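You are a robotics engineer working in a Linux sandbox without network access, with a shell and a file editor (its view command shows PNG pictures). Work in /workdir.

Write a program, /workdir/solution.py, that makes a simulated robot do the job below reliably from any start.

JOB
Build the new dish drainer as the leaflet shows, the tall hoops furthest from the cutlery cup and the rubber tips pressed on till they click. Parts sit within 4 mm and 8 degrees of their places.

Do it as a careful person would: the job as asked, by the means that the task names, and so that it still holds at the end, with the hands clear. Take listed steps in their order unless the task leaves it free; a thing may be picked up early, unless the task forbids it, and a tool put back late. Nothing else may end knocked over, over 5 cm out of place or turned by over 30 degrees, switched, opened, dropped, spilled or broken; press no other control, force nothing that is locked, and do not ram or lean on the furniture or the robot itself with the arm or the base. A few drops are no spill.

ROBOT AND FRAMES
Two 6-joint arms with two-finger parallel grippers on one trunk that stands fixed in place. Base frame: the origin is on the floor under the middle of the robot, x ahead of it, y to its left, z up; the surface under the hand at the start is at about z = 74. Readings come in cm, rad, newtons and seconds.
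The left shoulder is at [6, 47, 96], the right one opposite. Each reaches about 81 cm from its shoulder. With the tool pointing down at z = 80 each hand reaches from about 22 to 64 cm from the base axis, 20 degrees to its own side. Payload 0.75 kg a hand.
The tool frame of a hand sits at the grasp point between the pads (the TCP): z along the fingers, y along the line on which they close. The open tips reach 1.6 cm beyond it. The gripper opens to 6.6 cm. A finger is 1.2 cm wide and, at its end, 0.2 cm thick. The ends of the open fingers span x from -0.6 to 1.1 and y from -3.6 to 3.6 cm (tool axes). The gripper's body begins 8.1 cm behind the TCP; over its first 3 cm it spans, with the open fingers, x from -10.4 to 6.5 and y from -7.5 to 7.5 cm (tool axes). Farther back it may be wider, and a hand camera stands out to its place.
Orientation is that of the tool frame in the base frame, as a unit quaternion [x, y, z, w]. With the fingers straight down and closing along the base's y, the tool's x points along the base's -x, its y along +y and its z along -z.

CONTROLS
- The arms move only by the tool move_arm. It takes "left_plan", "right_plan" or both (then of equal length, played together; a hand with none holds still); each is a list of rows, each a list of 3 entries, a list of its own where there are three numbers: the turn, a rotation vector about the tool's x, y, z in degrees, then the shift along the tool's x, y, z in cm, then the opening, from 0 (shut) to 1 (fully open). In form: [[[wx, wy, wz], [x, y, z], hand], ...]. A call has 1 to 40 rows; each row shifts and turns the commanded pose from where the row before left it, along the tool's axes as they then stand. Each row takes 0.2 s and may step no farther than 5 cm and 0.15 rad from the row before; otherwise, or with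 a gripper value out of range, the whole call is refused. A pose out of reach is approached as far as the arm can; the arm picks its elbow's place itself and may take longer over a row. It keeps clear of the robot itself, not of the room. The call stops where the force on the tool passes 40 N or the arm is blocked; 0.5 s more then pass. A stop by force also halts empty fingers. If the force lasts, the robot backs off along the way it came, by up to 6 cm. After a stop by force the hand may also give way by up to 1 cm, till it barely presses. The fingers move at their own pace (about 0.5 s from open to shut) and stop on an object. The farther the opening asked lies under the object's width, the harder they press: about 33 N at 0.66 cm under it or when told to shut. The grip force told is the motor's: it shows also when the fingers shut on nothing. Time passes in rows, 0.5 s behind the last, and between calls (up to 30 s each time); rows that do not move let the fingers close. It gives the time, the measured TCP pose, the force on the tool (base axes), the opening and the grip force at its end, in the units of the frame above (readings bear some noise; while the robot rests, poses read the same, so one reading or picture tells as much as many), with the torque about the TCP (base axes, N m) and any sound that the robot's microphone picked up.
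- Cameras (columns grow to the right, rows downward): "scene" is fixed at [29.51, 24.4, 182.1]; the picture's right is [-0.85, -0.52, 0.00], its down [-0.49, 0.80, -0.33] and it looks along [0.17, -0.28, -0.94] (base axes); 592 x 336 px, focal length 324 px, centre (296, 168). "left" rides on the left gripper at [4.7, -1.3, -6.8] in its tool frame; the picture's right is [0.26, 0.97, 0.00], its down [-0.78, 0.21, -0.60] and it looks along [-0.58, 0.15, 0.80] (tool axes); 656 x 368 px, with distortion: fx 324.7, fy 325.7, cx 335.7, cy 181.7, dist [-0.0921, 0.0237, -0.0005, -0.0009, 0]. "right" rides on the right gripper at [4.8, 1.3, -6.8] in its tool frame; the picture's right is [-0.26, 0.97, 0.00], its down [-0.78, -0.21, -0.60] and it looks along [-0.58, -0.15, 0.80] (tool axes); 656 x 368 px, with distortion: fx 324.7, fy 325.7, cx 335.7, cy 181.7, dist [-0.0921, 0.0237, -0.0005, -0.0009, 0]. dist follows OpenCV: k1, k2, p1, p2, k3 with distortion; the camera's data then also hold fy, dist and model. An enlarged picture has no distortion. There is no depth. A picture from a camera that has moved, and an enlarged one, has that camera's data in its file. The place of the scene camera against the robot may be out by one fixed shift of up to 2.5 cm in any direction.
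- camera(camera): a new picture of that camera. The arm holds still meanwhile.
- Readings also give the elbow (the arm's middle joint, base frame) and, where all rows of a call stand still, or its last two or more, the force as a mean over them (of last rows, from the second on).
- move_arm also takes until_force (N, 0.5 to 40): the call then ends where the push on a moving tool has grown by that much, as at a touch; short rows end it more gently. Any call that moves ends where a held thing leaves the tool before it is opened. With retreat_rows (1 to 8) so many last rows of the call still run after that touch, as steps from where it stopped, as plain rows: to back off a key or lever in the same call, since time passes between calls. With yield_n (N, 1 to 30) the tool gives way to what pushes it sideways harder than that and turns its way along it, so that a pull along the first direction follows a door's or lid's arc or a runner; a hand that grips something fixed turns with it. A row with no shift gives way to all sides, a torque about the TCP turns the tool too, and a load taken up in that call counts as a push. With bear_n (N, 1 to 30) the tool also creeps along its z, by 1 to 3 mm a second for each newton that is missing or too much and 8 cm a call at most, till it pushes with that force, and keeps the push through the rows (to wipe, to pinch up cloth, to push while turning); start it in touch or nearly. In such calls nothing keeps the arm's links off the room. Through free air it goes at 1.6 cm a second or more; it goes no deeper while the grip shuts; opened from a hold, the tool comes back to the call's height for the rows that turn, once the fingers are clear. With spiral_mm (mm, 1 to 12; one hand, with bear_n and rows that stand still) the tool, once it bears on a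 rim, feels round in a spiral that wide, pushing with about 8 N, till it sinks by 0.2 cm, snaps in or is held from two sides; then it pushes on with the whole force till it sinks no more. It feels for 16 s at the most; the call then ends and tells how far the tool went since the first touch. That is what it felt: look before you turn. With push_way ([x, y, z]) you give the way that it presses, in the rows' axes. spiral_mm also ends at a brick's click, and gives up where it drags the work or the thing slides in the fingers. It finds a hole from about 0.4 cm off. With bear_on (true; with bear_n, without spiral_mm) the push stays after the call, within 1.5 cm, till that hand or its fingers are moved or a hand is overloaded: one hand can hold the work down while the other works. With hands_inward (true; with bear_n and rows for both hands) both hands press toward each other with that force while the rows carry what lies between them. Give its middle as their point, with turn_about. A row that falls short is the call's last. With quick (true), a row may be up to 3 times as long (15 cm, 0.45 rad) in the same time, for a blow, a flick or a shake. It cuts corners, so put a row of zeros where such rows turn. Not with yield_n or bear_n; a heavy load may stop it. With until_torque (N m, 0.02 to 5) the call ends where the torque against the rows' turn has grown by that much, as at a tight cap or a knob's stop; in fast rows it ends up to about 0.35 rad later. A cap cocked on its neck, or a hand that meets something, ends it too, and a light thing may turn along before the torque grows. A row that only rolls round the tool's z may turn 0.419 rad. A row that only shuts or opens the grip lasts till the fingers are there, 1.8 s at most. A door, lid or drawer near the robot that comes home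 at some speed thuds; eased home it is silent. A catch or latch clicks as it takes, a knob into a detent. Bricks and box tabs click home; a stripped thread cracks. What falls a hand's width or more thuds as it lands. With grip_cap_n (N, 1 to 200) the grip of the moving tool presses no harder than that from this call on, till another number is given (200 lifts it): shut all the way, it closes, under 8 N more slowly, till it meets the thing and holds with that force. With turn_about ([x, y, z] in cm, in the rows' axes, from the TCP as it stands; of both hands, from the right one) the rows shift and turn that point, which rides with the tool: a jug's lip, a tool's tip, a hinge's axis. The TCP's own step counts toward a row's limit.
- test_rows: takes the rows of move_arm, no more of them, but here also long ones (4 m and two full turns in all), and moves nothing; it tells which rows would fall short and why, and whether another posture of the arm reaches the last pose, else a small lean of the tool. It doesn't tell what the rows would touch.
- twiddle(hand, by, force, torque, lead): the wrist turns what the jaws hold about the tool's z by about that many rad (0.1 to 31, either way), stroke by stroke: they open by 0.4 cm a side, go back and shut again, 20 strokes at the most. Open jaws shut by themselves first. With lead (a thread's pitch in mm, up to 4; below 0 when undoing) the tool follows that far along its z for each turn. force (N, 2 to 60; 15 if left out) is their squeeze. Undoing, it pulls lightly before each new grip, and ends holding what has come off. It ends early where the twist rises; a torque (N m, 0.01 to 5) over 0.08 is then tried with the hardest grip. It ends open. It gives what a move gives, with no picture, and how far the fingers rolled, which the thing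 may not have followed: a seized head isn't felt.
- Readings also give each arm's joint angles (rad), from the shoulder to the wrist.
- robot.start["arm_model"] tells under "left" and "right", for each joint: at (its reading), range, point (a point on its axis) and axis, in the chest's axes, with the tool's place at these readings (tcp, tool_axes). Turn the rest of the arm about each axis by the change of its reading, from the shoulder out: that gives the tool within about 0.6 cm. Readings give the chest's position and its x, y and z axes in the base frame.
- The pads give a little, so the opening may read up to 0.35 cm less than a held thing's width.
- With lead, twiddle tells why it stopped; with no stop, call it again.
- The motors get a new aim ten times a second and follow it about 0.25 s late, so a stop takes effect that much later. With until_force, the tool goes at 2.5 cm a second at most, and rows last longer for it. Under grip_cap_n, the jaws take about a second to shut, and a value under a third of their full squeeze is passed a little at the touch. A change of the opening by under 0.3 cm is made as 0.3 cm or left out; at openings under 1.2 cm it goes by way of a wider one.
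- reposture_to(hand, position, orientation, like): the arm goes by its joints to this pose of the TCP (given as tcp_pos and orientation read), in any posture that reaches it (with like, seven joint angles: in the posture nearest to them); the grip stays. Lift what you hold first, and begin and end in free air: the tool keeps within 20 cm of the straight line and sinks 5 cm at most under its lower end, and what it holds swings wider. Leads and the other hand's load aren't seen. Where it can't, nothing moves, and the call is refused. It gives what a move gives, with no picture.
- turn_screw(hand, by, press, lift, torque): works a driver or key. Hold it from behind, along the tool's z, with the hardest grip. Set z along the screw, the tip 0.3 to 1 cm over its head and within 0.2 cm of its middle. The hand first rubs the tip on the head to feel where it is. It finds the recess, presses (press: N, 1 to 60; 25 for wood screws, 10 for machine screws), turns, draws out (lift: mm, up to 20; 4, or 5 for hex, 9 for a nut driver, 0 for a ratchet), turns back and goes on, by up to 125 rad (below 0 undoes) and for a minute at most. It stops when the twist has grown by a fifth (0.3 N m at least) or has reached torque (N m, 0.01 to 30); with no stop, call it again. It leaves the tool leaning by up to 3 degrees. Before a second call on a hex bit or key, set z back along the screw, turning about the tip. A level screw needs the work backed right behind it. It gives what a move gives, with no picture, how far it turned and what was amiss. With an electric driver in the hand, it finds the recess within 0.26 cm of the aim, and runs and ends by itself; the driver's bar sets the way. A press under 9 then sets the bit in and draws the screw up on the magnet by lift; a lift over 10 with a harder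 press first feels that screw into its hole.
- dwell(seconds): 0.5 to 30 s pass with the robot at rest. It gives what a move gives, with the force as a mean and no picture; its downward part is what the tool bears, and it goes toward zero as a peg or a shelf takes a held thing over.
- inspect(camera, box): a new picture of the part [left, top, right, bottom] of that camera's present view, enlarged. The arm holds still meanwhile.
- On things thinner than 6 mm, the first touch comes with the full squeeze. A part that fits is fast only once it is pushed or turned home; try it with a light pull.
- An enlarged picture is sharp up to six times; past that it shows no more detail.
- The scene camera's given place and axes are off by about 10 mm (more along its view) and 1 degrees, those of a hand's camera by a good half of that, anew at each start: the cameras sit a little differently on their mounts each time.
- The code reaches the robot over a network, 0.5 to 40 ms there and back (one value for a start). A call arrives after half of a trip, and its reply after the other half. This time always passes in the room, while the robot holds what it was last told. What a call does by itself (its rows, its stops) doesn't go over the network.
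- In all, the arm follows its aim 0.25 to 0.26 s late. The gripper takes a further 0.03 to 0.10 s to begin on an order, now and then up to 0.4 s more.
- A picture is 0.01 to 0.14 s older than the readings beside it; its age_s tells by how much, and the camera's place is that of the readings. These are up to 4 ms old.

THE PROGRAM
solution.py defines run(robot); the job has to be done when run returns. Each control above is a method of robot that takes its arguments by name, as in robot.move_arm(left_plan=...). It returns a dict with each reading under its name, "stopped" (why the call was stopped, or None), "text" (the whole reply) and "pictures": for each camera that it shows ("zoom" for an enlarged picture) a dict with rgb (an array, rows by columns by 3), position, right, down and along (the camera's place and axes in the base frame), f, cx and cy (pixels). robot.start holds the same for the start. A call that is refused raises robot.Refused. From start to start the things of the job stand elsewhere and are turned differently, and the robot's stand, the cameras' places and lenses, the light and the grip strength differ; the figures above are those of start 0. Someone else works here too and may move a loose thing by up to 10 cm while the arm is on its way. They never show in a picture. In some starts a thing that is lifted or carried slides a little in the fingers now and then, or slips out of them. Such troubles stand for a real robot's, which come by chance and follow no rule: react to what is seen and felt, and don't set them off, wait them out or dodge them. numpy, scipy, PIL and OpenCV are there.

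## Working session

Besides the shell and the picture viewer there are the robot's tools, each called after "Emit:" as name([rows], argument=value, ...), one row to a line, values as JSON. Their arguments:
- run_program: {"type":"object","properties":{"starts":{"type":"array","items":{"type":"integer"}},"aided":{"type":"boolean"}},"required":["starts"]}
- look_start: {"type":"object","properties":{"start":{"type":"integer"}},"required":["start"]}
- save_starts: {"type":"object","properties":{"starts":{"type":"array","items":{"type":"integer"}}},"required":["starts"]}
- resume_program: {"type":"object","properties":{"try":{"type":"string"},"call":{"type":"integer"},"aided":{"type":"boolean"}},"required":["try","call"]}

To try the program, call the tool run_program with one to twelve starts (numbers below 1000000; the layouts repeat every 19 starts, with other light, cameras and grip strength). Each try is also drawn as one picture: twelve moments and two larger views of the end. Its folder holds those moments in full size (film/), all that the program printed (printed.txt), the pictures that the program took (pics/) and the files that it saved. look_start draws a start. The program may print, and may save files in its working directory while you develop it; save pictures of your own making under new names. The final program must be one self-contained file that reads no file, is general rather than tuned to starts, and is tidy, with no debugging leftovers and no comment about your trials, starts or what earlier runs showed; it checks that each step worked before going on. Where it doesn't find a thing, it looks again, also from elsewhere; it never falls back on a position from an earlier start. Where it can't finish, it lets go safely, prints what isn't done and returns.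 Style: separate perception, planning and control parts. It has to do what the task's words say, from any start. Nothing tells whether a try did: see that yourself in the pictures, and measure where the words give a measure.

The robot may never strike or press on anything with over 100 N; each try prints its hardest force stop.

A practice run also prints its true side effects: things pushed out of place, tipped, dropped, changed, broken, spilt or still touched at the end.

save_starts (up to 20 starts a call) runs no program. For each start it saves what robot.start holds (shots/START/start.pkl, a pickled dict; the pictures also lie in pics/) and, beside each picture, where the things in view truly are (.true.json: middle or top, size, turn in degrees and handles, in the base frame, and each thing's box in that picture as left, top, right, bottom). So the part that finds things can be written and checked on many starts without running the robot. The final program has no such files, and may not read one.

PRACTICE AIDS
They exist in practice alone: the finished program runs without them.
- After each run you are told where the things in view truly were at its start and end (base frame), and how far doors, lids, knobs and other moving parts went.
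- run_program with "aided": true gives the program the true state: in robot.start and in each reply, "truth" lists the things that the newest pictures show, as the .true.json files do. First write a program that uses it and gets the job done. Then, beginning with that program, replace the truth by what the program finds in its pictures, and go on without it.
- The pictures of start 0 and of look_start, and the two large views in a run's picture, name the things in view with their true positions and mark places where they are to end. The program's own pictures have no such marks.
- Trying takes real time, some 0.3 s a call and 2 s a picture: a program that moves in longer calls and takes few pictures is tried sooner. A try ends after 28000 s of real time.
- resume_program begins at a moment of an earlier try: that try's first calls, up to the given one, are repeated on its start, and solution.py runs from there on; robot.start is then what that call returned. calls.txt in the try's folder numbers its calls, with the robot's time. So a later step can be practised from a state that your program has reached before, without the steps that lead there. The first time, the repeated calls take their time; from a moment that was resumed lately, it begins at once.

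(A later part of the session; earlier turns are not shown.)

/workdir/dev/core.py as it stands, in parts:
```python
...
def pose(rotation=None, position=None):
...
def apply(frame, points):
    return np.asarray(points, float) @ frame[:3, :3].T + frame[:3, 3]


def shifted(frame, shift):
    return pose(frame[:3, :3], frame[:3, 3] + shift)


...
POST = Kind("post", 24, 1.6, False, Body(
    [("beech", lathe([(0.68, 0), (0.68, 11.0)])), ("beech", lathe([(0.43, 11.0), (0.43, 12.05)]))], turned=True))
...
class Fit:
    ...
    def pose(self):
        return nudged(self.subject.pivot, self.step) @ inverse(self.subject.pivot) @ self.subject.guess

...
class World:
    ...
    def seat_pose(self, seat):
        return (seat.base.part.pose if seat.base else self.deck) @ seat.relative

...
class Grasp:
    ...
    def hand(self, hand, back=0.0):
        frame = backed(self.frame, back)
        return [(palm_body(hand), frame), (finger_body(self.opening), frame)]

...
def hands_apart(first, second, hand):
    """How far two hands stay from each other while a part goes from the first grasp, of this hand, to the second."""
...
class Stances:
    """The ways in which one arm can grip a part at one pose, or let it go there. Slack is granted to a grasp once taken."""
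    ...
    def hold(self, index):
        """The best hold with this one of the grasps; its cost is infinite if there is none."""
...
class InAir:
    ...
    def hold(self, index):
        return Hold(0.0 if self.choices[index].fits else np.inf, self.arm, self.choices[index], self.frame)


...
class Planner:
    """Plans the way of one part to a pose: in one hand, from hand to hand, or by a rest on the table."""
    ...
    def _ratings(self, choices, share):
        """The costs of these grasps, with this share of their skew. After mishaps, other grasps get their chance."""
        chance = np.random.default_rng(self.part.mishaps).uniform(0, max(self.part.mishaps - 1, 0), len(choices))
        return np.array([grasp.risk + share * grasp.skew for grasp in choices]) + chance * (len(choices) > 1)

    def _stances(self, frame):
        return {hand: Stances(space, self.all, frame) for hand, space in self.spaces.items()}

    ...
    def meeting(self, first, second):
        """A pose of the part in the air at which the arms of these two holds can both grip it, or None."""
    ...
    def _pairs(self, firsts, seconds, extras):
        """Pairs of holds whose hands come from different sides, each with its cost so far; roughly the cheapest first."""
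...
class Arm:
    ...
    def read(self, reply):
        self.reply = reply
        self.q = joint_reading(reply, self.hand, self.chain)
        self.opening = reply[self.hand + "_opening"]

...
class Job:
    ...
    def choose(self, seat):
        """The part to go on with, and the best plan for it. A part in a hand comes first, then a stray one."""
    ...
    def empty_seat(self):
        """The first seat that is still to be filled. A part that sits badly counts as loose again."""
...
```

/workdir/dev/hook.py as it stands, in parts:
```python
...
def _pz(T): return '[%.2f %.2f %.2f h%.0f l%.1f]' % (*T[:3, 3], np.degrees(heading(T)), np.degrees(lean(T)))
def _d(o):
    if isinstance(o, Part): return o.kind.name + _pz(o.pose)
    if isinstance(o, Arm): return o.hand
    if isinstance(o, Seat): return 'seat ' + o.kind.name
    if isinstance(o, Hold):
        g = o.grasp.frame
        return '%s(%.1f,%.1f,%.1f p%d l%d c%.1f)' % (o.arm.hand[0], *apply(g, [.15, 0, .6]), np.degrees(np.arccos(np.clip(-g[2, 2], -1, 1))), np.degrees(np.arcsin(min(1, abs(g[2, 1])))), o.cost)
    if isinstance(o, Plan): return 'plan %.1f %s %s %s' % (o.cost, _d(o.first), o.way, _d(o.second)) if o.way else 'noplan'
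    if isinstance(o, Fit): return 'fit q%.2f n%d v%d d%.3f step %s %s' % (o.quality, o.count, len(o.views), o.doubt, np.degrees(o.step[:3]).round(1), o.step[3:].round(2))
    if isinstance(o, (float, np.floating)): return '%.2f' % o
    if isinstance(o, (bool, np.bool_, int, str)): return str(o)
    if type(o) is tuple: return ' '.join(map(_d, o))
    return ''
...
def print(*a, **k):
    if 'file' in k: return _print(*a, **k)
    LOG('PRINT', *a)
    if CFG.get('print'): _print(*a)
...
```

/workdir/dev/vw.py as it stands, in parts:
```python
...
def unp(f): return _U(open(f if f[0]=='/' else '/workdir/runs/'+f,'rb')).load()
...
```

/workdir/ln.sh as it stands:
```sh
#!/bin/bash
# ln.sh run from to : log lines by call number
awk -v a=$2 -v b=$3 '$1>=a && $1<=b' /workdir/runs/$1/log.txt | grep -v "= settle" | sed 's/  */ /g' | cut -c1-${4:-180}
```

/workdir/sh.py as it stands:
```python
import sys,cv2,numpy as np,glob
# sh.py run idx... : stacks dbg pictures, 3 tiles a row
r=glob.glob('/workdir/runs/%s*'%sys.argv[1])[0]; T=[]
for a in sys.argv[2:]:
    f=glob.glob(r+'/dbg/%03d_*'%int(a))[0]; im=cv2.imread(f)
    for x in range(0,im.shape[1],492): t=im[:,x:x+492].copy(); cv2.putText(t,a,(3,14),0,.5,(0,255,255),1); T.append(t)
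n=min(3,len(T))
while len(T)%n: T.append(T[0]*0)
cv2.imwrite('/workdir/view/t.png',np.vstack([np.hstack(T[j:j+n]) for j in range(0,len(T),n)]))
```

```bash
cd /workdir; cat src/56_plan.py; ./ln.sh 036_start72 525 548 200
```

```text
# ======================================================================================
# Planning: how a part gets to its place
# ======================================================================================
# A part is held by first, and goes to second by this way: "insert", "rest" or "pass".
Plan = collections.namedtuple("Plan", "cost first way second")
NO_PLAN = Plan(np.inf, None, None, None)


def cheapest(plans):
    return min(plans, key=lambda plan: plan.cost, default=NO_PLAN)


def hold_on_deck(world, arm):
    """The best hold of this arm on the deck's ledge."""
    stances = Stances(Space(world, arm, others=[]), grasps(LEDGE), world.deck @ LEDGE_PLACE)
    hold = min(map(stances.hold, range(len(stances.choices))), key=lambda hold: hold.cost + hold.grasp.skew)
    if hold.frame is None:
        raise Trouble("the deck cannot be reached")
    return hold


class Planner:
    """Plans the way of one part to a pose: in one hand, from hand to hand, or by a rest on the table."""

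    PASS_COST, REST_COST = 1.6, 2.5

    def __init__(self, world, part, goal, hold=None):
        self.world, self.part, self.goal, self.kind = world, part, goal, part.kind
        self.spaces = {hand: Space(world, arm, [part], [], loaded=False) for hand, arm in world.arms.items()}
        self.all = grasps(part.kind)
        if part.holder and not hold:
            hold = Hold(0.0, part.holder, part.grasp.moved(inverse(part.relative)), part.pose)
        self.starts = {hold.arm.hand: InAir(hold.arm, [hold.grasp], hold.frame)} if hold else self._stances(part.pose)

    def _ratings(self, choices, share):
        """The costs of these grasps, with this share of their skew. After mishaps, other grasps get their chance."""
        chance = np.random.default_rng(self.part.mishaps).uniform(0, max(self.part.mishaps - 1, 0), len(choices))
        return np.array([grasp.risk + share * grasp.skew for grasp in choices]) + chance * (len(choices) > 1)

    def _stances(self, frame):
        return {hand: Stances(space, self.all, frame) for hand, space in self.spaces.items()}

    def _carry(self, starts, frame, way):
        """The best plan that takes the part to frame in one hand."""
        best = NO_PLAN
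        for hand, firsts in starts.items():
            seconds = Stances(self.spaces[hand], firsts.choices, frame, 0.15 if self.part.holder else 0.0)
            extras = self._ratings(firsts.choices, 1)
            bounds = extras + firsts.least + seconds.least
            for index in np.argsort(bounds):
                if bounds[index] >= best.cost - 0.1:
                    break
                second = seconds.hold(index)
                if extras[index] + second.cost < best.cost:
                    first = firsts.hold(index)
                    best = cheapest([best, Plan(extras[index] + first.cost + second.cost, first, way, second)])
        return best

    def meeting(self, first, second):
        """A pose of the part in the air at which the arms of these two holds can both grip it, or None."""
        holds = (first, second)
        a, b = (hold.grasp.frame for hold in holds)
        own = pose(axes(a[:3, 2] + b[:3, 2] + 1e-3 * a[:3, 0], a[:3, 2] - b[:3, 2]), (a[:3, 3] + b[:3, 3]) / 2)
        frames = np.array([pose(rot_z(yaw) @ rot_x(roll) @ axes(bearing(0, tilt), Y * SIDE[first.arm.hand]), [x, 0, 0])
                           for yaw in (-0.4, 0, 0.4) for roll in (-0.4, 0, 0.4) for tilt in np.arange(-0.6, 2.0, 0.3)
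                           for x in self.world.leaflet[0, 3] - np.array([12, 6, 0])]) @ inverse(own)
        frames[:, 2, 3] += self.world.table + 23
        postures = [hold.arm.chain.reach(frames @ np.array([hold.grasp.frame, backed(hold.grasp.frame, 9)])[:, None])
                    for hold in holds]
        room = np.min([hold.arm.chain.room(qs).min(axis=0) for hold, qs in zip(holds, postures)], axis=0)
        costs = sum(0.1 * qs[0, :, 3] ** 2 + 0.02 * qs[0, :, 5] ** 2 for qs in postures) - 2 * np.minimum(room, 0.45)
        for k in [k for k in np.argsort(costs) if room[k] > 0.08][:25]:
            stands = [(qs[0, k], hold.grasp.opening) for hold, qs in zip(holds, postures)]
            if all(self.spaces[hold.arm.hand].roomy(*stand) for hold, stand in zip(holds, stands)):
                if Space(self.world, second.arm, self.world.parts, first.arm.shape(*stands[0])).clearance(*stands[1]) > 0.3:
                    return frames[k]
        return None

    def _pairs(self, firsts, seconds, extras):
        """Pairs of holds whose hands come from different sides, each with its cost so far; roughly the cheapest first."""
        own, first_extras = np.array([grasp.frame for grasp in firsts.choices])[:, None, None], self._ratings(firsts.choices, 0.1)
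        frames = turns(self.kind)[::max(1, self.kind.turns // 12)] @ np.array([grasp.frame for grasp in self.all])[:, None]
        spread = np.arccos(np.clip(np.sum(frames[..., :3, 2] * own[..., :3, 2], axis=-1), -1, 1))
        apart = np.linalg.norm(frames[..., :3, 3] - own[..., :3, 3], axis=-1) * np.sin(spread / 2)
        costs = self.PASS_COST + first_extras[:, None, None] + extras[:, None] + 0.8 * np.maximum(1.3 - spread, 0)
        bounds = np.where((spread > 0.7) & (apart > 1.5), costs + firsts.least[:, None, None] + seconds.least[:, None], np.inf)
        order = np.argsort(bounds, axis=None)[:np.isfinite(bounds).sum()]
        for i, k, turn in zip(*np.unravel_index(order, bounds.shape)):
            second = seconds.hold(k)
            if np.isfinite(second.cost) and np.isfinite((first := firsts.hold(i)).cost):
                yield (bounds[i, k, turn], costs[i, k, turn] + first.cost + second.cost,
                       first, second._replace(grasp=second.grasp.moved(frames[k, turn])))

    def _pass(self, firsts, seconds, extras, limit):
        """The best plan that costs less than limit and passes the part from one hand to the other."""
        best, patience = NO_PLAN._replace(cost=limit), 6000
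        for bound, cost, first, second in self._pairs(firsts, seconds, extras):
            if bound >= best.cost - 0.2 or patience < 0:
                break
            if cost < best.cost - 0.1:
                clearance = hands_apart(first.grasp, second.grasp, first.arm.hand)
                cost, patience = cost + 1.5 * (1.5 - clearance) ** 2, patience - (8 if best.way else 1)
                if clearance > 0.5 and cost < best.cost:
                    frame, patience = self.meeting(first, second), patience - 20
                    best = best if frame is None else Plan(cost, first, "pass", second._replace(frame=frame))
        return best if best.way else NO_PLAN

    def _passes(self, limit):
        for hand, firsts in self.starts.items():
            yield self._pass(firsts, Stances(self.spaces[OTHER[hand]], self.all, self.goal), self._ratings(self.all, 1), limit)

    def _relays(self):
        """Plans that pass the part to the other hand, only to take it back with a better grasp."""
        random = np.random.default_rng(0)
        for _, (hand, firsts) in itertools.product(range(6), self.starts.items()):
            extras = self._ratings(self.all, 0) + random.exponential(20, len(self.all))
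            there = self._pass(firsts, InAir(self.world.arms[OTHER[hand]], self.all), extras, np.inf)
            if there.way and (back := Planner(self.world, self.part, self.goal, there.second).plan(relay=False)).way:
                yield there._replace(cost=there.cost + back.cost)

    def _rests(self):
        """Plans that set the part down on the free table in front of the deck, where a hand can take it on."""
        size, things = self.kind.body.high[0], self.world.things([self.part])
        for u, v in sorted(itertools.product((0, -5, 5, -10, 10), (2.5, 4)), key=lambda spot: abs(spot[0]) - spot[1]):
            spot = self.world.deck @ pose(None, [u, -12 - size - v, 0])
            if spot[0, 3] - size > self.world.leaflet[0, 3] - 19 and all(body.clearance(frame, spot[None, :3, 3], 9) > size + 3 for body, frame in things):
                down = self._carry(self.starts, spot, "rest")
                if down.way and (on := self._carry(self._stances(spot), self.goal, "insert")).way:
                    yield down._replace(cost=self.REST_COST + down.cost + on.cost)

    def plan(self, limit=np.inf, relay=True):
        """The best plan, if it costs less than limit."""
        best = self._carry(self.starts, self.goal, "insert")
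        if self.kind is not TIP and min(best.cost, limit) > self.PASS_COST + 0.5:
            best = cheapest([best, *self._passes(min(best.cost, limit))])
        if self.kind.stands and min(best.cost, limit) > self.REST_COST + 1.5:
            best = cheapest([best, *itertools.islice(self._rests(), 2)])
        if relay and self.kind is not TIP and np.isinf(min(best.cost, limit)):
            best = next(self._relays(), NO_PLAN)
        return best
 526 949 = _lower low hoop[53.69 -4.13 75.68 h179 l0.7] -> True 
 533 962 = measure right -> fit q0.97 n213 v2 d0.049 step [ 0.1 0.2 -0.1] [-0.01 0.06 0.04] 041_measure
 533 962 = at_rest low hoop[53.43 -4.12 75.40 h179 l0.2] -> 
 533 962 SEATED low hoop [-0. -0.05 0.04] lean 0.2 turn -0.1
 533 962 ==== seat 10 post real 536
 533 962 = choose seat post -> post[68.96 -35.77 74.37 h45 l0.4] noplan 
 533 962 PRINT Looking again, as no way was found to bring the post to its place.
 533 962 > recover post[68.96 -35.77 74.37 h45 l0.4] False
 540 986 = measure right -> fit q1.60 n224 v3 d0.055 step [ 0.3 0.1 -0. ] [-0.09 0.07 0.01] 042_measure
 540 986 = at_rest post[68.85 -35.79 74.38 h45 l0.1] -> 
 540 986 = choose seat post -> post[69.46 -30.27 74.36 h48 l0.1] noplan 
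 540 986 PRINT Looking again, as no way was found to bring the post to its place.
 540 986 > recover post[69.46 -30.27 74.36 h48 l0.1] False
 546 1010 = measure right -> fit q1.08 n228 v3 d0.052 step [-0.2 -0.2 0. ] [-0.03 -0.02 0.03] 043_measure
 546 1010 = at_rest post[69.45 -30.31 74.39 h48 l0.2] -> 
 546 1010 = choose seat post -> post[70.08 -24.77 74.34 h95 l0.5] noplan 
 546 1010 PRINT Looking again, as no way was found to bring the post to its place.
 546 1010 > recover post[70.08 -24.77 74.34 h95 l0.5] False
```

```bash
cd /workdir; cat src/72_mover.py src/50_world.py; python3 sh.py 036_start74 83 84
```

```text
# ======================================================================================
# Control: moving through free air
# ======================================================================================
class Mover:
    """Takes the arms from place to place, clear of the things and of each other."""

    def __init__(self, world):
        self.world = world

    def withdraw(self, arm):
        """Takes an arm out from among the things: an empty hand first back along its fingers, then up and inward."""
        space = Space(self.world, arm)
        inward = unit(Z + unit(arm.chain.shoulder - arm.tool[:3, 3]))
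        ways = [(0.9, -arm.tool[:3, 2], STAND_OFF)] * (not self.world.held_by(arm)) + [(0.8 * ROOMY, Z, 17), (0.9, inward, 10)]
        for wanted, direction, most in ways:
            if space.clearance(arm.q, arm.opening) < wanted:
                arm.glide(space.way_out(arm.tool, direction, arm.opening, most=most), 7)

    def travel(self, arm, q):
        """Goes to these readings. Tells whether there was a way."""
        if not arm.in_step:
            arm.synchronise()
        path = Space(self.world, arm).route(arm.q, q, arm.opening)
        if path is not None and abs(q - arm.q).max() > 0.002:
            arm.trim *= 0.3
            arm.follow(path, 0.7 if self.world.held_by(arm) else 1.0, pause=1, learn=0.5)
            arm.in_step &= bool(abs(arm.q - q).max() < 0.03)
        return path is not None

    def park(self, arm):
        """Takes an arm up and to its own side."""
        self.withdraw(arm)
        for x, y, z in [(30, 40, 34), (24, 46, 38), (38, 34, 38)]:
            if self.travel(arm, arm.chain.reach(pose(axes(-Z, Y), [x, -y * SIDE[arm.hand], self.world.table + z]))):
                return
        raise Trouble(f"the {arm.hand} arm finds no way aside")

    def make_room(self, arm, tools):
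        """Takes the other arm aside if it is idle and would be near this one at any of these poses."""
        other, things = self.world.other(arm), [*self.world.parts, DECK]
        near, alone = Space(self.world, arm, things), Space(self.world, arm, things, [])
        postures = [] if self.world.held_by(other) else arm.chain.reach(np.array(tools))
        if any(near.clearance(q, arm.opening) < alone.clearance(q, arm.opening) for q in postures):
            self.park(other)

    def bring(self, arm, tool, onward=()):
        """Goes to this pose; the other arm makes room for that, and for going on to the onward poses."""
        other, q = self.world.other(arm), arm.chain.reach(tool)
        self.withdraw(arm)
        self.make_room(arm, [tool, *onward])
        for aside in [other] * (not self.world.held_by(other)) + [arm]:
            if self.travel(arm, q):
                return
            self.park(aside)
        if not self.travel(arm, q):
            raise Trouble(f"the {arm.hand} arm finds no free way")
# ======================================================================================
# Planning: what is where, and free ways through it
# ======================================================================================
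ROOMY = 2.4
OVER_THE_TABLE = Body([("deck", block((20, -80, TABLE_Z), (90, 80, TABLE_Z + 13.5)))])


def travel_cost(start, end):
    return np.sum(abs(end - start) * [1, 1, 1, 0.5, 0.5, 0.3], axis=-1)


class Part:
    """One part of the kit: lying loose, held by an arm, or placed on the deck or on a carrier, which is another part."""

    def __init__(self, world, kind, frame):
        self.world, self.kind, self.body = world, kind, kind.body
        self.holder, self.grasp, self.placed, self.carrier = None, None, False, None
        self.relative, self.mishaps = frame, 0

    @property
    def base(self):
        if self.placed:
            return self.carrier.pose if self.carrier else self.world.deck
        return self.holder.tool if self.holder else np.eye(4)

    @property
    def pose(self):
        return self.base @ self.relative

    @pose.setter
    def pose(self, frame):
        self.relative = inverse(self.base) @ frame

    def pass_to(self, holder, grasp=None, seat=None):
        frame = self.pose
        self.holder, self.grasp, self.placed = holder, grasp, seat is not None
        self.carrier = seat.base.part if seat and seat.base else None
        self.pose = frame


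class World:
    """The arms, the deck and the parts. Until it is surveyed, anything may stand anywhere on the table."""

    def __init__(self, arms):
        self.arms, self.parts = arms, []
        self.table, self.deck, self.leaflet = TABLE_Z, None, None
        self.surveyed = False

    def other(self, arm):
        return self.arms[OTHER[arm.hand]]

    def held_by(self, arm):
        return next((part for part in self.parts if part.holder is arm), None)

    def seat_pose(self, seat):
        return (seat.base.part.pose if seat.base else self.deck) @ seat.relative

    def things(self, without=()):
        """The (body, pose) pairs of the parts and the deck's fittings."""
        parts = [(part.body, part.pose) for part in self.parts
                 if part not in without and not (part.carrier and part.carrier in without)]
        return parts + [(DECK, self.deck)] * (self.deck is not None and DECK not in without)

    def robot_in_view(self, arm, q):
        """What of the robot may show in this arm's camera when it stands at readings q."""
        return [(finger_body(arm.opening), arm.chain.tool(q)), (PLATFORM, np.eye(4)), *self.other(arm).shape()]


class Space:
    """What one arm, and the part that it may carry, has to keep clear of."""

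    # Room to be left in addition by the three links, the palm, the fingers and a carried part.
    EXTRA = (1.2, 1.2, 0.8, 0.6, 0.0, 0.0)

    def __init__(self, world, arm, without=(), others=None, loaded=True):
        self.arm, self.floor, held = arm, world.table + TRAY_FLOOR, world.held_by(arm)
        self.carried = (held.body, held.relative) if held and loaded else None
        things = world.things([*without, held]) + (world.other(arm).shape() if others is None else others)
        self.clouds = [apply(frame, body.cloud) for body, frame in things]
        self.lows = np.array([cloud.min(axis=0) for cloud in self.clouds]).reshape(-1, 3)
        self.highs = np.array([cloud.max(axis=0) for cloud in self.clouds]).reshape(-1, 3)
        solids = [(body, np.eye(4)) for body in [PLATFORM, TRUNK] + [OVER_THE_TABLE] * (not world.surveyed)]
        anchor = world.deck if world.leaflet is None else world.leaflet
        solids += [(DECK_PLATE, world.deck), (LEAFLET, anchor)] * (anchor is not None)
        self.solids = [(body, inverse(frame)) for body, frame in solids]
        self.walls = (-57, 57) if anchor is None else np.clip(anchor[1, 3] + np.array([-60, 60]), [-62, 57], [-57, 62])

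    def clearance(self, q, opening, enough=ROOMY):
        things = self.arm.shape(q, opening)
        if self.carried:
            things.append((self.carried[0], things[-1][1] @ self.carried[1]))
        placed = [apply(frame, body.corners) for body, frame in things]
        folded = 3 * (things[1][0].distances(apply(inverse(things[1][1]), placed[3])).min() - 0.4)
        ends, across = np.vstack(placed[2:]), np.vstack(placed[1:])[:, 1]
        spare = np.repeat(np.subtract(0.7, 2 * np.array(self.EXTRA[2:len(placed)])), list(map(len, placed[2:])))
        least = min(enough, folded, (ends[:, 2] - self.floor + spare).min(), across.min() - self.walls[0], self.walls[1] - across.max(),
                    *((body.distances(apply(back, ends)) + spare).min() for body, back in self.solids))
        for (body, frame), corners, extra in zip(things, placed, self.EXTRA):
            near = np.all((self.lows < corners.max(axis=0) + least + extra)
                          & (self.highs > corners.min(axis=0) - least - extra), axis=1)
            if least > 0 and near.any():
                points = np.vstack([self.clouds[k] for k in np.nonzero(near)[0]])
                least = body.clearance(frame, points, least + extra) - extra
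        return least

    def roomy(self, q, opening):
        return self.clearance(q, opening) > ROOMY - 0.01

    def way_out(self, tool, direction, opening, least=0.0, most=17.0):
        """The nearest pose in this direction that is roomy, or else the roomiest that can be reached along it."""
        chain, best = self.arm.chain, (-np.inf, tool)
        last = chain.reach(tool)
        tightest = min(self.clearance(last, opening), 0.6) - 0.4
        for distance in np.arange(least, most + 0.1):
            there = shifted(tool, direction * distance)
            q = chain.reach(there)
            if chain.room(q) < min(chain.room(last), -0.03) or abs(q - last).max() > 0.8:
                break
            last, clearance = q, self.clearance(q, opening)
            if clearance > best[0] - 0.02:
                best = (clearance, there)
            if not tightest < clearance < ROOMY - 0.01:
                break
        return best[1]

    def passable(self, start, end, opening, need):
        count = int(np.sum(abs(end - start) * [60, 60, 50, 25, 30, 13]) / max(1.7 * need, 1.2)) + 1
        shares = sorted(np.arange(1, count + 1) / count, key=lambda share: abs(share - 0.5))
        return all(self.clearance(start + (end - start) * share, opening, need + 0.01) >= need for share in shares)

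    def _shortened(self, path, opening, need):
        """The waypoints after the first, without those that can be skipped."""
        k = next(k for k in range(len(path) - 1, 0, -1) if k == 1 or self.passable(path[0], path[k], opening, need))
        return [path[k]] + (self._shortened(path[k:], opening, need) if k + 1 < len(path) else [])

    def route(self, start, end, opening):
        """Joint waypoints from start to end that keep clear, or None. Ways are grown from both ends till they meet."""
        need = 0.85 * min(self.clearance(start, opening), self.clearance(end, opening)) - 0.05
        if self.passable(start, end, opening, need):
            return [end]
        random, trees = np.random.default_rng(0), ([[start]], [[end]])
        for attempt in range(500):
            own, other = trees[attempt % 2], trees[1 - attempt % 2]
            branch = own[random.integers(len(own))]
            scatter = random.normal(size=6) * [0.2, 0.15, 0.25, 0.15, 0.25, 0.2] * min(attempt / 20, 1)
            q = branch[-1] + scatter + random.uniform(0, 0.3) * (other[0][0] - branch[-1]) - random.uniform(0, 0.25) * np.eye(6)[1]
            if self.arm.chain.room(q) > 0 and self.clearance(q, opening) >= need and self.passable(branch[-1], q, opening, need):
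                own.append([*branch, q])
                nearest = min(other, key=lambda twig: travel_cost(q, twig[-1]))
                if self.passable(q, nearest[-1], opening, need):
                    path = own[-1] + nearest[::-1]
                    return self._shortened(path[::-1] if attempt % 2 else path, opening, need)
        return None
```

View /workdir/view/t.png

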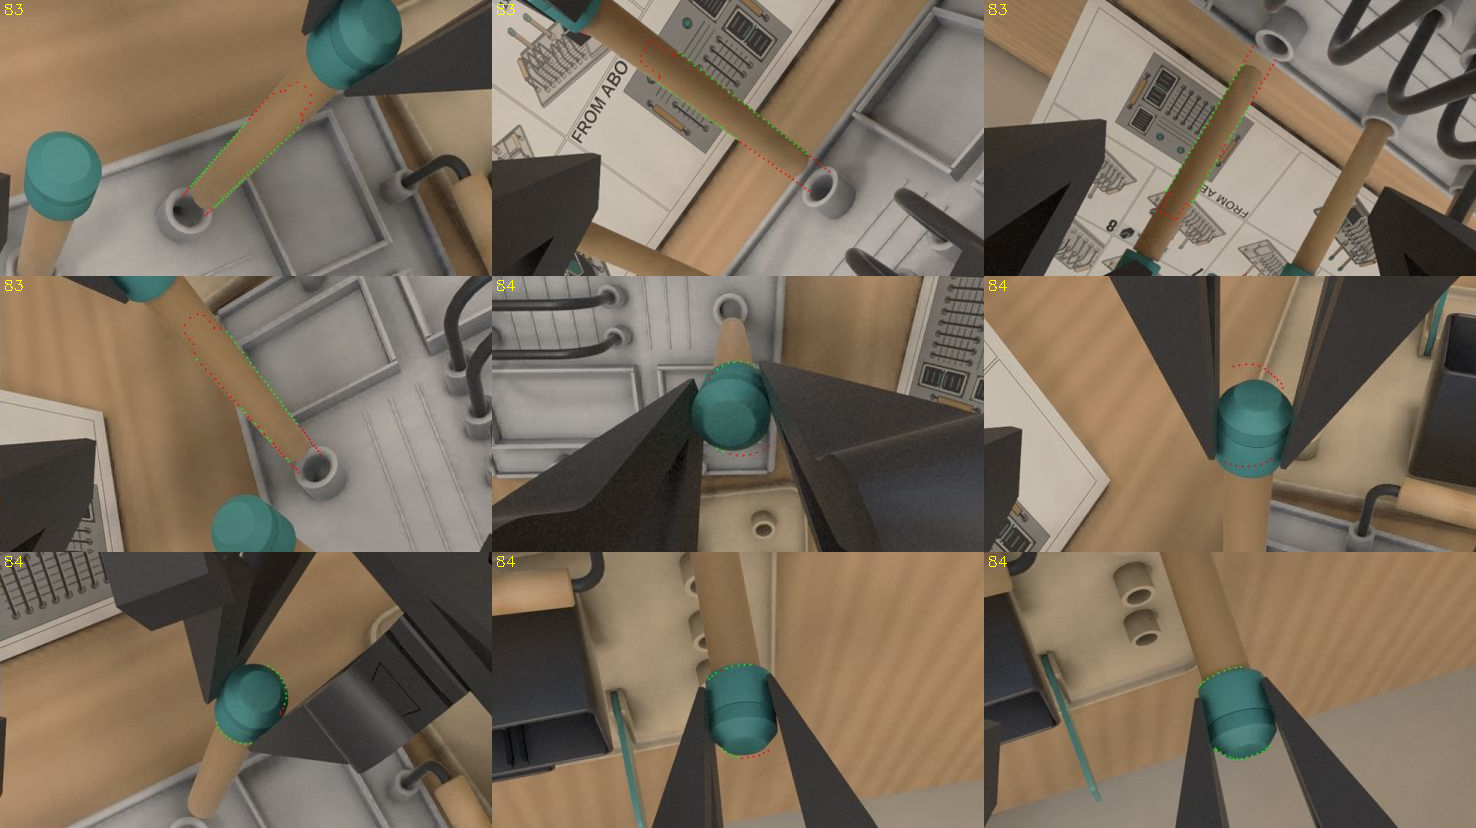

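```bash
cd /workdir; python3 - <<'E'
import glob,re
for r in sorted(glob.glob('runs/03[16]_*')):
    o=[];on=False
    for l in open(r+'/log.txt'):
        if '_line_up tip' in l: on=True; s=''
        elif on and 'bear' in l:
            m=re.search(r'bear (\d+) off \[(.*?)\]',l); v=list(map(float,m[2].split())); s+=' %s:%.2f/%.2f'%(m[1],(v[0]**2+v[1]**2)**.5,v[2])
        elif on and 'snap' in l: s+=' SNAP'
        elif on and '_press' in l: on=False; o.append(s+(' FAIL' if 'False' in l else ''))
    print(r[5:], ' |'.join(o))
E
```

```text
031_start19  SNAP 6:0.26/0.55 | 6:0.15/0.55 SNAP 10:0.07/0.10 | SNAP 6:0.25/0.60
031_start20  6:0.20/0.56 SNAP 10:0.14/0.18 | 6:0.17/0.68 SNAP 10:0.07/0.30 | 6:0.13/0.30 SNAP 10:0.02/-0.14
031_start21  SNAP 6:0.11/0.08 | SNAP 6:0.23/0.07 | 6:0.22/0.39 SNAP 10:0.09/0.00
031_start22  6:0.26/0.56 SNAP 10:0.15/0.18 | SNAP 6:0.07/0.18 | 6:0.25/0.57 SNAP 10:0.08/0.17
031_start25  6:0.26/0.76 SNAP 10:0.12/0.35 | SNAP 6:0.11/0.25 | 6:0.06/0.43 SNAP 10:0.02/0.02
031_start26  6:0.30/0.80 10:0.30/0.69 SNAP 14:0.09/0.32 | 6:0.24/0.43 SNAP 10:0.19/0.00 | 6:0.12/0.51 SNAP 10:0.17/0.04
031_start27  6:0.13/0.45 SNAP 10:0.06/0.04 | 6:0.20/0.58 SNAP 10:0.07/0.11 | SNAP 6:0.28/0.55
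031_start28  6:0.23/0.34 SNAP 10:0.08/-0.05 | 6:0.09/0.41 SNAP 10:0.01/0.01 | 6:0.14/0.45 SNAP 10:0.01/0.06
036_start67  SNAP 6:0.23/0.27 | 6:0.12/0.37 10:0.19/0.31 14:0.34/0.30 18:0.44/0.16 FAIL | 6:0.17/0.55 SNAP 10:0.10/0.09 | SNAP 6:0.19/0.45
036_start68  6:0.14/0.44 SNAP 10:0.09/0.01 | SNAP 6:0.25/0.49 | 6:0.18/0.48 SNAP 10:0.06/0.07
036_start69  6:0.20/0.50 SNAP 10:0.28/0.06 | SNAP 6:0.14/0.48 | SNAP 6:0.20/0.39
036_start70  6:0.14/0.57 SNAP 10:0.05/0.15 | 6:0.25/0.43 SNAP 10:0.18/0.03 | FAIL | FAIL | 6:0.26/0.58 10:0.15/0.50 14:0.14/0.44 18:0.16/0.41 SNAP 22:0.35/0.06
036_start71  SNAP 6:0.19/0.56 | SNAP 6:0.21/0.35 | 6:0.26/0.52 SNAP 10:0.18/0.08
036_start72 
036_start73  6:0.06/0.40 SNAP 10:0.06/0.02 | 6:0.06/0.51 SNAP 10:0.05/0.01 | SNAP 6:0.18/0.34
036_start74  6:0.30/0.48 SNAP 10:0.21/0.09 | 6:0.22/0.66 SNAP 10:0.12/0.23 | 6:0.42/0.84 FAIL | FAIL
```

```bash
cd /workdir; cat src/54_grasps.py; ls runs/036_start72/state; cat dev/dbg3.py | head -30; grep " cal " runs/036_start*/log.txt | sed 's/  */ /g' | cut -c1-220
```

```text
# ======================================================================================
# Planning: grasps
# ======================================================================================
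STAND_OFF = 4.5


class Grasp:
    """A tool pose in a part's frame. Risk rates how surely it holds, skew how badly it suits putting the part in."""

    def __init__(self, kind, frame, width, risk=0.0, skew=0.0):
        self.kind, self.frame, self.width, self.risk, self.skew = kind, frame, width, risk, skew
        self.opening = min(width + 1.25, FULL_OPENING)

    def moved(self, frame):
        """The same grasp, taken as sound, at another pose in the part's frame."""
        grasp = Grasp(self.kind, frame, self.width, self.risk, self.skew)
        grasp.fits = True
        return grasp

    def hand(self, hand, back=0.0):
        frame = backed(self.frame, back)
        return [(palm_body(hand), frame), (finger_body(self.opening), frame)]

    def fits(self):
        """Whether the open hand gets there without touching the part."""
        return all(body.clearance(frame, self.kind.body.cloud, 1.0) > 0.25
                   for hand, back in [("left", 0), ("right", 0), ("left", STAND_OFF / 2)] for body, frame in self.hand(hand, back))


def pinches(kind, point, outward, along, width, pitches, leans=(0,), risk=0.0, depths=(0.4, 1.0)):
    """Grasps of this point that come from outward, leaned about along and pitched toward it by these degrees."""
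    for leaned, pitch, flip, depth in itertools.product(np.radians(leans), np.radians(pitches), (1, -1), depths):
        closing = cross(along, outward)
        turn = rotation(along * leaned) @ rotation(-closing * pitch) @ axes(-outward, flip * closing)
        slant = np.arccos(np.clip(-turn[2, 2], -1, 1))
        yield Grasp(kind, pose(turn, point) @ pose(None, [-0.15, 0, -depth]), width, risk + 0.5 * (depth - 0.4),
                    0.6 * slant ** 2 + 3 * turn[2, 1] ** 2 + 0.12 * np.hypot(*point[:2]))


@functools.cache
def grasps(kind):
    """All grasps of a kind of part, but for those that its turns give."""
    top, wire, wide = kind.body.high[2], 0.55, range(-60, 61, 15)
    leans, flat = (-30, -15, 0, 15, 30), (-90, -60, 60, 90)
    if kind in (TALL_HOOP, LOW_HOOP):
        bar, slope = top - wire / 2, unit([1, 0, 1])
        sites = [([x, 0, bar], Z, X, wire, wide, leans) for x in (0, 1.2, 2.3)]
        sites += [([2.5, 0, bar - 2] + 2 * slope, slope, cross(Y, slope), wire, range(-45, 46, 15), (0,), 0.2),
                  ([4.5, 0, bar - 3], X, Z, wire, range(-45, 46, 15), (0,), 0.3)]
        sites += [(*site, wire, (-40, -20, 0, 20, 40), flat, 0.5, (1.4,)) for site in [([0, 0, bar], Z, X), ([4.5, 0, bar - 3.5], X, Z)]]
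    elif kind is HANDLE:
        sites = [([x, 0, top - 0.8], Z, X, 1.6, wide, leans) for x in (0, 1.6, 3.1)]
        sites += [([x, 0, top - 0.8], Z, X, 1.6, (-40, -20, 0, 20, 40), flat, 0.3, (1.1,)) for x in (0, 2.5)]
    elif kind is POST:
        sites = [([0, 0, z], X, Z, 1.36, range(-45, 91, 15), (0,), 0.0, (0.4, 1.15)) for z in (10.2, 8.5, 6.3, 3.8)]
    elif kind is TIP:
        sites = [([0, 0, 1.15], X, Z, 1.86, range(-60, 91, 10), (0,), 0.0, (0.9, 1.15))]
    elif kind is LEDGE:
        sites = [([0, 0, top], Z, X, 0.33, range(-45, 46, 15), (0,), 0.0, (0.85,))]
    elif kind is DIVIDER:
        sites = [([x, 0, top - 0.9], Z, X, 0.36, range(-75, 76, 15)) for x in (0, 0.8)]
        sites += [([1.5, 0, z], X, Z, 0.36, range(-45, 46, 15), (0,), 0.2) for z in (2.0, 5.5)]
        sites += [([0, 0, z], Y, Z, 4.8, range(-45, 46, 15), (0,), 0.6, (1.5,)) for z in (3.0, 5.0)]
    else:
        x, y, z = kind.body.high - [0.15, 0.15, 0.6]
        fine, depths = range(-60, 61, 5 if kind is DISH else 15), (1.2,) if kind is DISH else (0.3, 1.0)
        sites = [([share * x, 0, z], Z, X, 2 * y + 0.3, fine, (0,), 0.0, depths) for share in (0, 0.3, 0.6)]
        sites += [([x, share * y, z], Z, Y, 0.3, fine, (0,), 0.3, depths) for share in (-0.55, 0, 0.55)]
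        sites += [([share * x, y, z], Z, X, 0.3, fine, (0,), 0.3, depths) for share in (-0.55, 0, 0.55)]
    return [grasp for site in sites for grasp in pinches(kind, *site)]


def turns(kind):
    return np.array([pose(rot_z(2 * np.pi * k / kind.turns)) for k in range(kind.turns)])


def hands_apart(first, second, hand):
    """How far two hands stay from each other while a part goes from the first grasp, of this hand, to the second."""
    least = 1.5
    for back, other_back in [(0, 0), (0, STAND_OFF / 2), (STAND_OFF / 2, 0), (0, STAND_OFF), (STAND_OFF, 0)]:
        for (body, frame), extra in zip(first.hand(hand, back), (0.6, 0.0)):
            points = np.vstack([apply(at, other.cloud) for other, at in second.hand(OTHER[hand], other_back)])
            least = body.clearance(frame, points, least + extra) - extra
            if least < 0:
                return least
    return least


# An arm with a grasp on a part that has the pose frame.
Hold = collections.namedtuple("Hold", "cost arm grasp frame")


class Stances:
    """The ways in which one arm can grip a part at one pose, or let it go there. Slack is granted to a grasp once taken."""

    def __init__(self, space, choices, frame, slack=0.0):
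        kind, chain, self.tightest = choices[0].kind, space.arm.chain, 0.15 - slack
        self.space, self.choices, self.frames, self.holds = space, choices, frame @ turns(kind), {}
        tools = self.frames @ np.array([grasp.frame for grasp in choices])[:, None]
        stops = np.array([tools] * 6)
        for stop, (back, rise) in zip(stops, [(0, 0), (0.5, 0), (1, 0), (0, 3), (0, kind.depth + 6), (1, 5)]):
            stop[..., :3, 3] += rise * Z - back * STAND_OFF * tools[..., :3, 2]
        self.postures = chain.reach(stops)
        room = chain.room(self.postures).min(axis=0)
        lowest = (tools[..., 2, :3] @ finger_body(2.0).corners.T).min(axis=-1) + tools[..., 2, 3]
        usable = ((room > 0.01 - 0.15 * slack) & (abs(self.postures - self.postures[0]).max(axis=(0, -1)) < 0.9 + slack)
                  & (lowest > apply(frame, kind.body.corners)[:, 2].min() - 0.1 - 2 * slack))
        self.strain = np.where(usable, 3 * np.maximum(0.25 - room, 0) + 0.06 * self.postures[0, ..., 3] ** 2, np.inf)
        self.least = self.strain.min(axis=1)

    def hold(self, index):
        """The best hold with this one of the grasps; its cost is infinite if there is none."""
        if index not in self.holds:
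            grasp = self.choices[index]
            best = Hold(np.inf, self.space.arm, grasp, None)
            for turn in np.argsort(self.strain[index]):
                if self.strain[index, turn] > best.cost - 0.2 or np.isinf(self.strain[index, turn]) or not grasp.fits:
                    break
                clearance = 0.9
                for q in self.postures[:4, index, turn]:
                    clearance = self.space.clearance(q, grasp.opening, clearance) if clearance > self.tightest else -1.0
                cost = self.strain[index, turn] + 4 * (0.9 - clearance) ** 2
                if clearance > self.tightest and cost < best.cost:
                    best = Hold(cost, self.space.arm, grasp, self.frames[turn])
            self.holds[index] = best
        return self.holds[index]


class InAir:
    """Like Stances, for a part in the air: there the arm is free to use any of these grasps."""

    def __init__(self, arm, choices, frame=None):
        self.arm, self.choices, self.frame, self.least = arm, choices, frame, np.zeros(len(choices))

    def hold(self, index):
        return Hold(0.0 if self.choices[index].fits else np.inf, self.arm, self.choices[index], self.frame)
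00_98.pkl
01_136.pkl
02_203.pkl
03_261.pkl
04_302.pkl
05_333.pkl
06_365.pkl
07_410.pkl
08_454.pkl
09_500.pkl
10_533.pkl
from vw import *
views,low,name,things=unp('021_start5/search_001.pkl')
P=np.array([52.36,-28.84,74.44]); ims=[]
for v in views:
    side=unit(cross(Z,P-v.pose[:3,3])); F=pose(np.column_stack([side,Z,cross(side,Z)]),P)
    xs,ys=np.meshgrid(np.arange(-3,3,.05),np.arange(13,0,-.05))
    im=sample(v.rgb,v.project(apply(F,np.stack([xs,ys,0*xs],-1)))); ims.append(im)
    l=np.log(im[40:100].astype(float)+12).mean(0); o=l[:25].mean(0)/2+l[-25:].mean(0)/2
    print(im[40:100,60].mean(0),np.exp(o)-12); print(' lum',(l-o).mean(1)[40:81:3]); print(' r-b',((l-o)@[1,0,-1])[40:81:3]); print(' r-g',((l-o)@[1,-1,0])[40:81:3])
sheet(ims,6,2)
runs/036_start67/log.txt: 108 242 cal 11111101111011110111111111111111000111 table 73.97 [41.50 -4.74 73.97 h-92 l0.0] [ 0. -0.3 0.4 0.4 0. -1.3] [-1.4 0.1 0.1 4. 2. -5.1]
runs/036_start68/log.txt: 106 230 cal 1111111111111111011111110111111101001 table 74.07 [52.40 0.46 74.07 h-88 l0.0] [ 1.4 -0.3 -0.6 -3.7 -0.4 1.4] [-0.3 0.1 -0.3 -0.2 1.2 0.6]
runs/036_start69/log.txt: 106 238 cal 1011111111100111011111110111111111111 table 73.99 [47.24 -3.38 73.99 h-90 l0.0] [ 0. 0.1 -0.1 -1.6 0.7 -2.3] [ 0.3 0.4 -0.5 1. -0.9 3. ]
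runs/036_start70/log.txt: 112 245 cal 111111111100111001111111011011110111111 table 73.93 [48.69 1.76 73.93 h-89 l0.0] [ 0.4 0.3 0.1 -0.1 -2.3 -4. ] [-0.7 -0.1 -0.2 1.3 0.7 -2.4]
runs/036_start71/log.txt: 98 221 cal 111111111111111111111111011111111 table 74.12 [53.11 -3.76 74.12 h-82 l0.0] [-2.6 -0.3 -0.1 7.2 1.9 -1. ] [ 0.5 0.1 0. -0.7 0.7 -1.1]
runs/036_start72/log.txt: 98 220 cal 111111111111111111111111011111111 table 73.96 [57.53 1.56 73.96 h-91 l0.0] [ 1.1 -0.1 0.2 -3.9 -2.9 2.8] [-1. 0.3 -0. 2.9 -2.5 -4.2]
runs/036_start73/log.txt: 103 247 cal 111110111111110101111111011111111111 table 73.98 [52.81 -8.79 73.98 h-96 l0.0] [-0.2 0.1 0.1 -0. -1.2 1.4] [-0.4 0.5 -0.1 2.3 -2. 0.9]
runs/036_start74/log.txt: 105 231 cal 1101111111111111011101010111111111111 table 74.00 [41.15 -9.00 74.00 h-93 l0.0] [ 0.1 -0.2 0.2 1.7 -1.3 -1.5] [-1.2 0.2 0. 1.5 2.1 -2.9]
```

```bash
cd /workdir; cat dev/vw.py | head -30; cat > dev/pl.py <<'E'
from vw import *
import sys,time
job=unp(sys.argv[1]); w=job.world
seat=job.empty_seat(); print(seat.kind.name)
def report(seat):
    part=[p for p in w.parts if p.kind is seat.kind and not p.placed][0]
    pl=Planner(w,part,w.seat_pose(seat))
    for name,frame in [('pick',part.pose),('seat',w.seat_pose(seat))]:
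        for h,s in pl._stances(frame).items():
            hs=[s.hold(i) for i in range(len(s.choices))]; ok=[x for x in hs if np.isfinite(x.cost)]
            print(' ',name,h,frame[:3,3].round(1),np.isfinite(s.least).sum(),len(ok),[_d(x) for x in sorted(ok,key=lambda x:x.cost)[:3]])
    t=time.time(); print('  ',_d(job.choose(seat)[1]),'%.1fs'%(time.time()-t))
d0=w.deck
for dx in (0,1.5,3):
    w.deck=shifted(d0,[-dx,0,0]); print('dx',dx)
    report(seat)
E
cd dev; python3 pl.py 036_start72/state/10_533.pkl 2>&1 | tail -30 | cut -c1-220
```

```text
import sys,pickle; sys.path.insert(0,'/workdir/dev')
from core import *
np.set_printoptions(precision=2,suppress=True,linewidth=200)
def load(run):
    d=pickle.load(open(f'/workdir/runs/{run}/data.pkl','rb'))
    for it in d['items']: it['view'].gray=it['view'].rgb.astype(np.float32).mean(2)
    return d
def sheet(ims,n=2,sc=1,out='/workdir/view/t.png',labels=None,gamma=1):
    o=[]
    for k,im in enumerate(ims):
        im=np.ascontiguousarray(im[:,:,::-1]) if im.ndim==3 else cv2.cvtColor(im.astype(np.uint8),cv2.COLOR_GRAY2BGR)
        if gamma!=1: im=(255*(im/255.)**gamma).astype(np.uint8)
        if sc!=1: im=cv2.resize(im,None,fx=sc,fy=sc,interpolation=cv2.INTER_AREA if sc<1 else cv2.INTER_CUBIC)
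        cv2.putText(im,str(labels[k] if labels else k),(3,14),0,.5,(0,255,255),1); o.append(im)
    h=max(i.shape[0] for i in o); w=max(i.shape[1] for i in o)
    o=[cv2.copyMakeBorder(i,0,h-i.shape[0],0,w-i.shape[1],0) for i in o]
    while len(o)%n: o.append(np.zeros_like(o[0]))
    cv2.imwrite(out,np.vstack([np.hstack(o[j:j+n]) for j in range(0,len(o),n)]))
def ortho(v,F,a,b,step=.02,grid=1):
    """resample the x-y plane of frame F; x right, y up; ticks each grid cm"""
    xs,ys=np.meshgrid(np.arange(a[0],a[1],step),np.arange(b[1],b[0],-step))
    im=sample(v.rgb,v.project(apply(F,np.stack([xs,ys,0*xs],-1)))).copy()
    for x in np.arange(np.ceil(a[0]/grid)*grid,a[1],grid):
        c=int(round((x-a[0])/step)); cv2.putText(im,'%g'%x,(c-6,im.shape[0]-4),0,.35,(255,0,0),1)
        for y in np.arange(np.ceil(b[0]/grid)*grid,b[1],grid):
            r=int(round((b[1]-y)/step)); cv2.drawMarker(im,(c,r),(255,0,0),0,3)
    for y in np.arange(np.ceil(b[0]/grid)*grid,b[1],grid): cv2.putText(im,'%g'%y,(1,int((b[1]-y)/step)+3),0,.35,(255,0,0),1)
    return im
def hit(v,px,z=None,plane=None):
    d=v.pose[:3,:3]@np.r_[(np.array(px)-v.centre)/v.focal,1]; o=v.pose[:3,3]
post
dx 0
  pick left [ 69.  -35.8  74.4] 0 0 []
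Traceback (most recent call last):
  File "/workdir/dev/pl.py", line 16, in <module>
    report(seat)
    ~~~~~~^^^^^^
  File "/workdir/dev/pl.py", line 11, in report
    print(' ',name,h,frame[:3,3].round(1),np.isfinite(s.least).sum(),len(ok),[_d(x) for x in sorted(ok,key=lambda x:x.cost)[:3]])
                                                                              ^^
NameError: name '_d' is not defined. Did you mean: 'id'?
```

```bash
cd /workdir; sed -n 30,60p dev/vw.py; cat dev/core.py | head; python3 - <<'E'
s=open('dev/pl.py').read()
s=s.replace("job=unp","""def _d(o):
    if isinstance(o, Hold):
        g = o.grasp.frame
        return '%s(%.1f,%.1f,%.1f p%d l%d c%.1f)' % (o.arm.hand[0], *apply(g, [.15, 0, .6]), np.degrees(np.arccos(np.clip(-g[2, 2], -1, 1))), np.degrees(np.arcsin(min(1, abs(g[2, 1])))), o.cost)
    return 'plan %.1f %s %s %s' % (o.cost, _d(o.first), o.way, _d(o.second)) if o.way else 'noplan'
job=unp""",1)
open('dev/pl.py','w').write(s)
E
cd dev; python3 pl.py 036_start72/state/10_533.pkl 2>&1 | tail -30 | cut -c1-220
```

```text
    d=v.pose[:3,:3]@np.r_[(np.array(px)-v.centre)/v.focal,1]; o=v.pose[:3,3]
    n,c=(Z,z) if plane is None else plane
    return o+d*(c-o@n)/(d@n)
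def draw(f,gamma=1):
    ims=[]; k=0
    for o in f.outlines:
        im=o.view.rgb.copy()
        for p in o.pixels:
            ok=f.matched[k] if hasattr(f,'matched') and k<len(f.matched) else 0
            cv2.circle(im,tuple(int(round(a)) for a in p),1,(0,255,0) if ok else (255,0,0),-1); k+=1
        ims.append(im)
    return ims
import core
class _U(pickle.Unpickler):
    def persistent_load(s,k): return None if k=='robot' else eval(k,vars(core))
def unp(f): return _U(open(f if f[0]=='/' else '/workdir/runs/'+f,'rb')).load()
def why(space,q,opening):
    """which term limits the clearance"""
    things=space.arm.shape(q,opening)
    if space.carried: things.append((space.carried[0],things[-1][1]@space.carried[1]))
    placed=[apply(f,b.corners) for b,f in things]; out={}
    out['self']=things[1][0].distances(apply(inverse(things[1][1]),placed[3])).min()
    ac=np.vstack(placed[1:])[:,1]; out['wall']=min(ac.min()-space.walls[0],space.walls[1]-ac.max())
    for k,(p,e) in enumerate(zip(placed,space.EXTRA)):
        if k>=2:
            out['floor%d'%k]=p[:,2].min()-space.floor+.7-2*e
            for j,(b,back) in enumerate(space.solids): out['solid%d_%d'%(j,k)]=b.distances(apply(back,p)).min()+.7-2*e
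        for j,c in enumerate(space.clouds): out['link%d_thing%d/%d'%(k,j,len(space.clouds))]=things[k][0].clearance(things[k][1],c,9)-e
    return {k:round(float(v),2) for k,v in sorted(out.items(),key=lambda kv:kv[1])[:3]}
"""Builds the dish drainer with two arms, in the order of its leaflet.

Lengths are in cm and angles in rad; poses are 4 x 4 matrices in the base frame.
"""
import collections
import contextlib
import copy
import functools
import itertools

post
dx 0
  pick left [ 69.  -35.8  74.4] 0 0 []
  pick right [ 69.  -35.8  74.4] 102 31 ['r(-0.1,0.0,10.0 p30 l0 c0.0)', 'r(0.3,0.0,10.7 p30 l0 c0.0)', 'r(-0.1,0.0,8.3 p30 l0 c0.0)']
  seat left [65.8  4.9 75.4] 60 2 ['l(0.4,0.0,10.6 p45 l0 c0.5)', 'l(-0.1,0.0,10.1 p45 l0 c2.4)']
  seat right [65.8  4.9 75.4] 0 0 []
   noplan 5.4s
dx 1.5
  pick left [ 69.  -35.8  74.4] 0 0 []
  pick right [ 69.  -35.8  74.4] 102 31 ['r(-0.1,0.0,10.0 p30 l0 c0.0)', 'r(0.3,0.0,10.7 p30 l0 c0.0)', 'r(-0.1,0.0,8.3 p30 l0 c0.0)']
  seat left [64.3  4.9 75.4] 63 11 ['l(0.4,0.0,10.6 p45 l0 c0.1)', 'l(0.4,0.0,10.6 p45 l0 c0.5)', 'l(0.5,0.0,10.5 p60 l0 c0.6)']
  seat right [64.3  4.9 75.4] 2 0 []
   noplan 5.8s
dx 3
  pick left [ 69.  -35.8  74.4] 0 0 []
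  pick right [ 69.  -35.8  74.4] 102 31 ['r(-0.1,0.0,10.0 p30 l0 c0.0)', 'r(0.3,0.0,10.7 p30 l0 c0.0)', 'r(-0.1,0.0,8.3 p30 l0 c0.0)']
  seat left [62.8  4.9 75.4] 68 12 ['l(0.4,0.0,10.6 p45 l0 c0.0)', 'l(0.4,0.0,10.6 p45 l0 c0.1)', 'l(-0.1,0.0,10.1 p45 l0 c0.3)']
  seat right [62.8  4.9 75.4] 11 4 ['r(0.5,0.0,10.5 p60 l0 c0.6)', 'r(0.5,0.0,10.5 p60 l0 c1.6)', 'r(0.5,0.0,10.3 p75 l0 c3.0)']
   plan 1.9 r(0.5,0.0,10.5 p60 l0 c0.2) insert r(0.5,0.0,10.5 p60 l0 c0.6) 0.3s
```

```bash
cd /workdir/dev; cat > t.py <<'E'
from vw import *
import time
job=unp('036_start72/state/10_533.pkl'); w=job.world
seat=job.empty_seat()
def _d(o):
    g = o.grasp.frame
    return '(%.1f p%d c%.1f)' % (apply(g, [.15, 0, .6])[2], np.degrees(np.arccos(np.clip(-g[2, 2], -1, 1))), o.cost)
for part in [p for p in w.parts if p.kind is POST]:
    pl=Planner(w,part,w.seat_pose(seat)); s=pl.starts['right']
    ok=[x for x in map(s.hold,range(len(s.choices))) if np.isfinite(x.cost)]
    print(part.pose[:2,3],*sorted(set(map(_d,ok))))
    for dx in (0,1.5):
        sec=Stances(pl.spaces['left'],pl.all,shifted(pl.goal,[-dx,0,0]))
        n=0
        for bound,cost,first,second in pl._pairs(s,sec,pl._ratings(pl.all,1)):
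            c=hands_apart(first.grasp,second.grasp,'right'); n+=1
            if c>0.2: print('   ',dx,_d(first),_d(second),'%.2f'%c,pl.meeting(first,second) is not None)
        print('  pairs',n)
E
python3 t.py 2>&1 | cut -c1-700 | head -50
```

```text
[ 68.96 -35.77] (10.0 p30 c0.0) (10.1 p45 c0.0) (10.1 p60 c0.2) (10.1 p60 c1.7) (10.5 p60 c0.2) (10.5 p60 c2.2) (10.6 p45 c0.0) (10.7 p30 c0.0) (6.1 p14 c0.6) (6.1 p14 c0.8) (6.1 p30 c0.4) (6.1 p30 c0.9) (6.2 p45 c0.9) (6.8 p14 c0.5) (6.8 p14 c0.6) (6.8 p30 c0.1) (6.8 p30 c0.3) (8.3 p14 c0.6) (8.3 p30 c0.0) (8.4 p45 c0.1) (8.4 p45 c1.0) (8.9 p45 c0.1) (8.9 p45 c0.9) (9.0 p14 c0.6) (9.0 p30 c0.0)
  pairs 131
  pairs 448
[ 70.08 -24.77] (10.0 p30 c0.1) (10.1 p45 c0.0) (10.1 p45 c1.0) (10.1 p60 c0.3) (10.1 p75 c1.5) (10.3 p75 c1.4) (10.5 p60 c0.2) (10.5 p60 c2.7) (10.6 p45 c0.0) (10.6 p45 c0.2) (10.7 p30 c0.0) (6.1 p30 c0.6) (6.2 p45 c1.0) (6.7 p45 c1.0) (6.8 p30 c0.4) (6.8 p30 c0.7) (8.3 p30 c0.2) (8.4 p45 c0.4) (8.4 p60 c0.4) (8.8 p60 c0.3) (8.9 p45 c0.0) (9.0 p30 c0.0)
  pairs 88
  pairs 295
[ 69.46 -30.27] (10.0 p30 c0.0) (10.1 p45 c0.0) (10.1 p45 c2.1) (10.1 p75 c2.9) (10.3 p75 c2.9) (10.5 p60 c1.4) (10.6 p45 c0.0) (10.6 p45 c0.8) (10.7 p30 c0.0) (6.1 p30 c0.5) (6.1 p30 c2.2) (6.7 p45 c2.0) (6.8 p30 c0.1) (6.8 p30 c0.4) (8.3 p30 c0.0) (8.4 p45 c0.5) (8.9 p45 c0.0) (9.0 p30 c0.0)
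  pairs 76
  pairs 255
```

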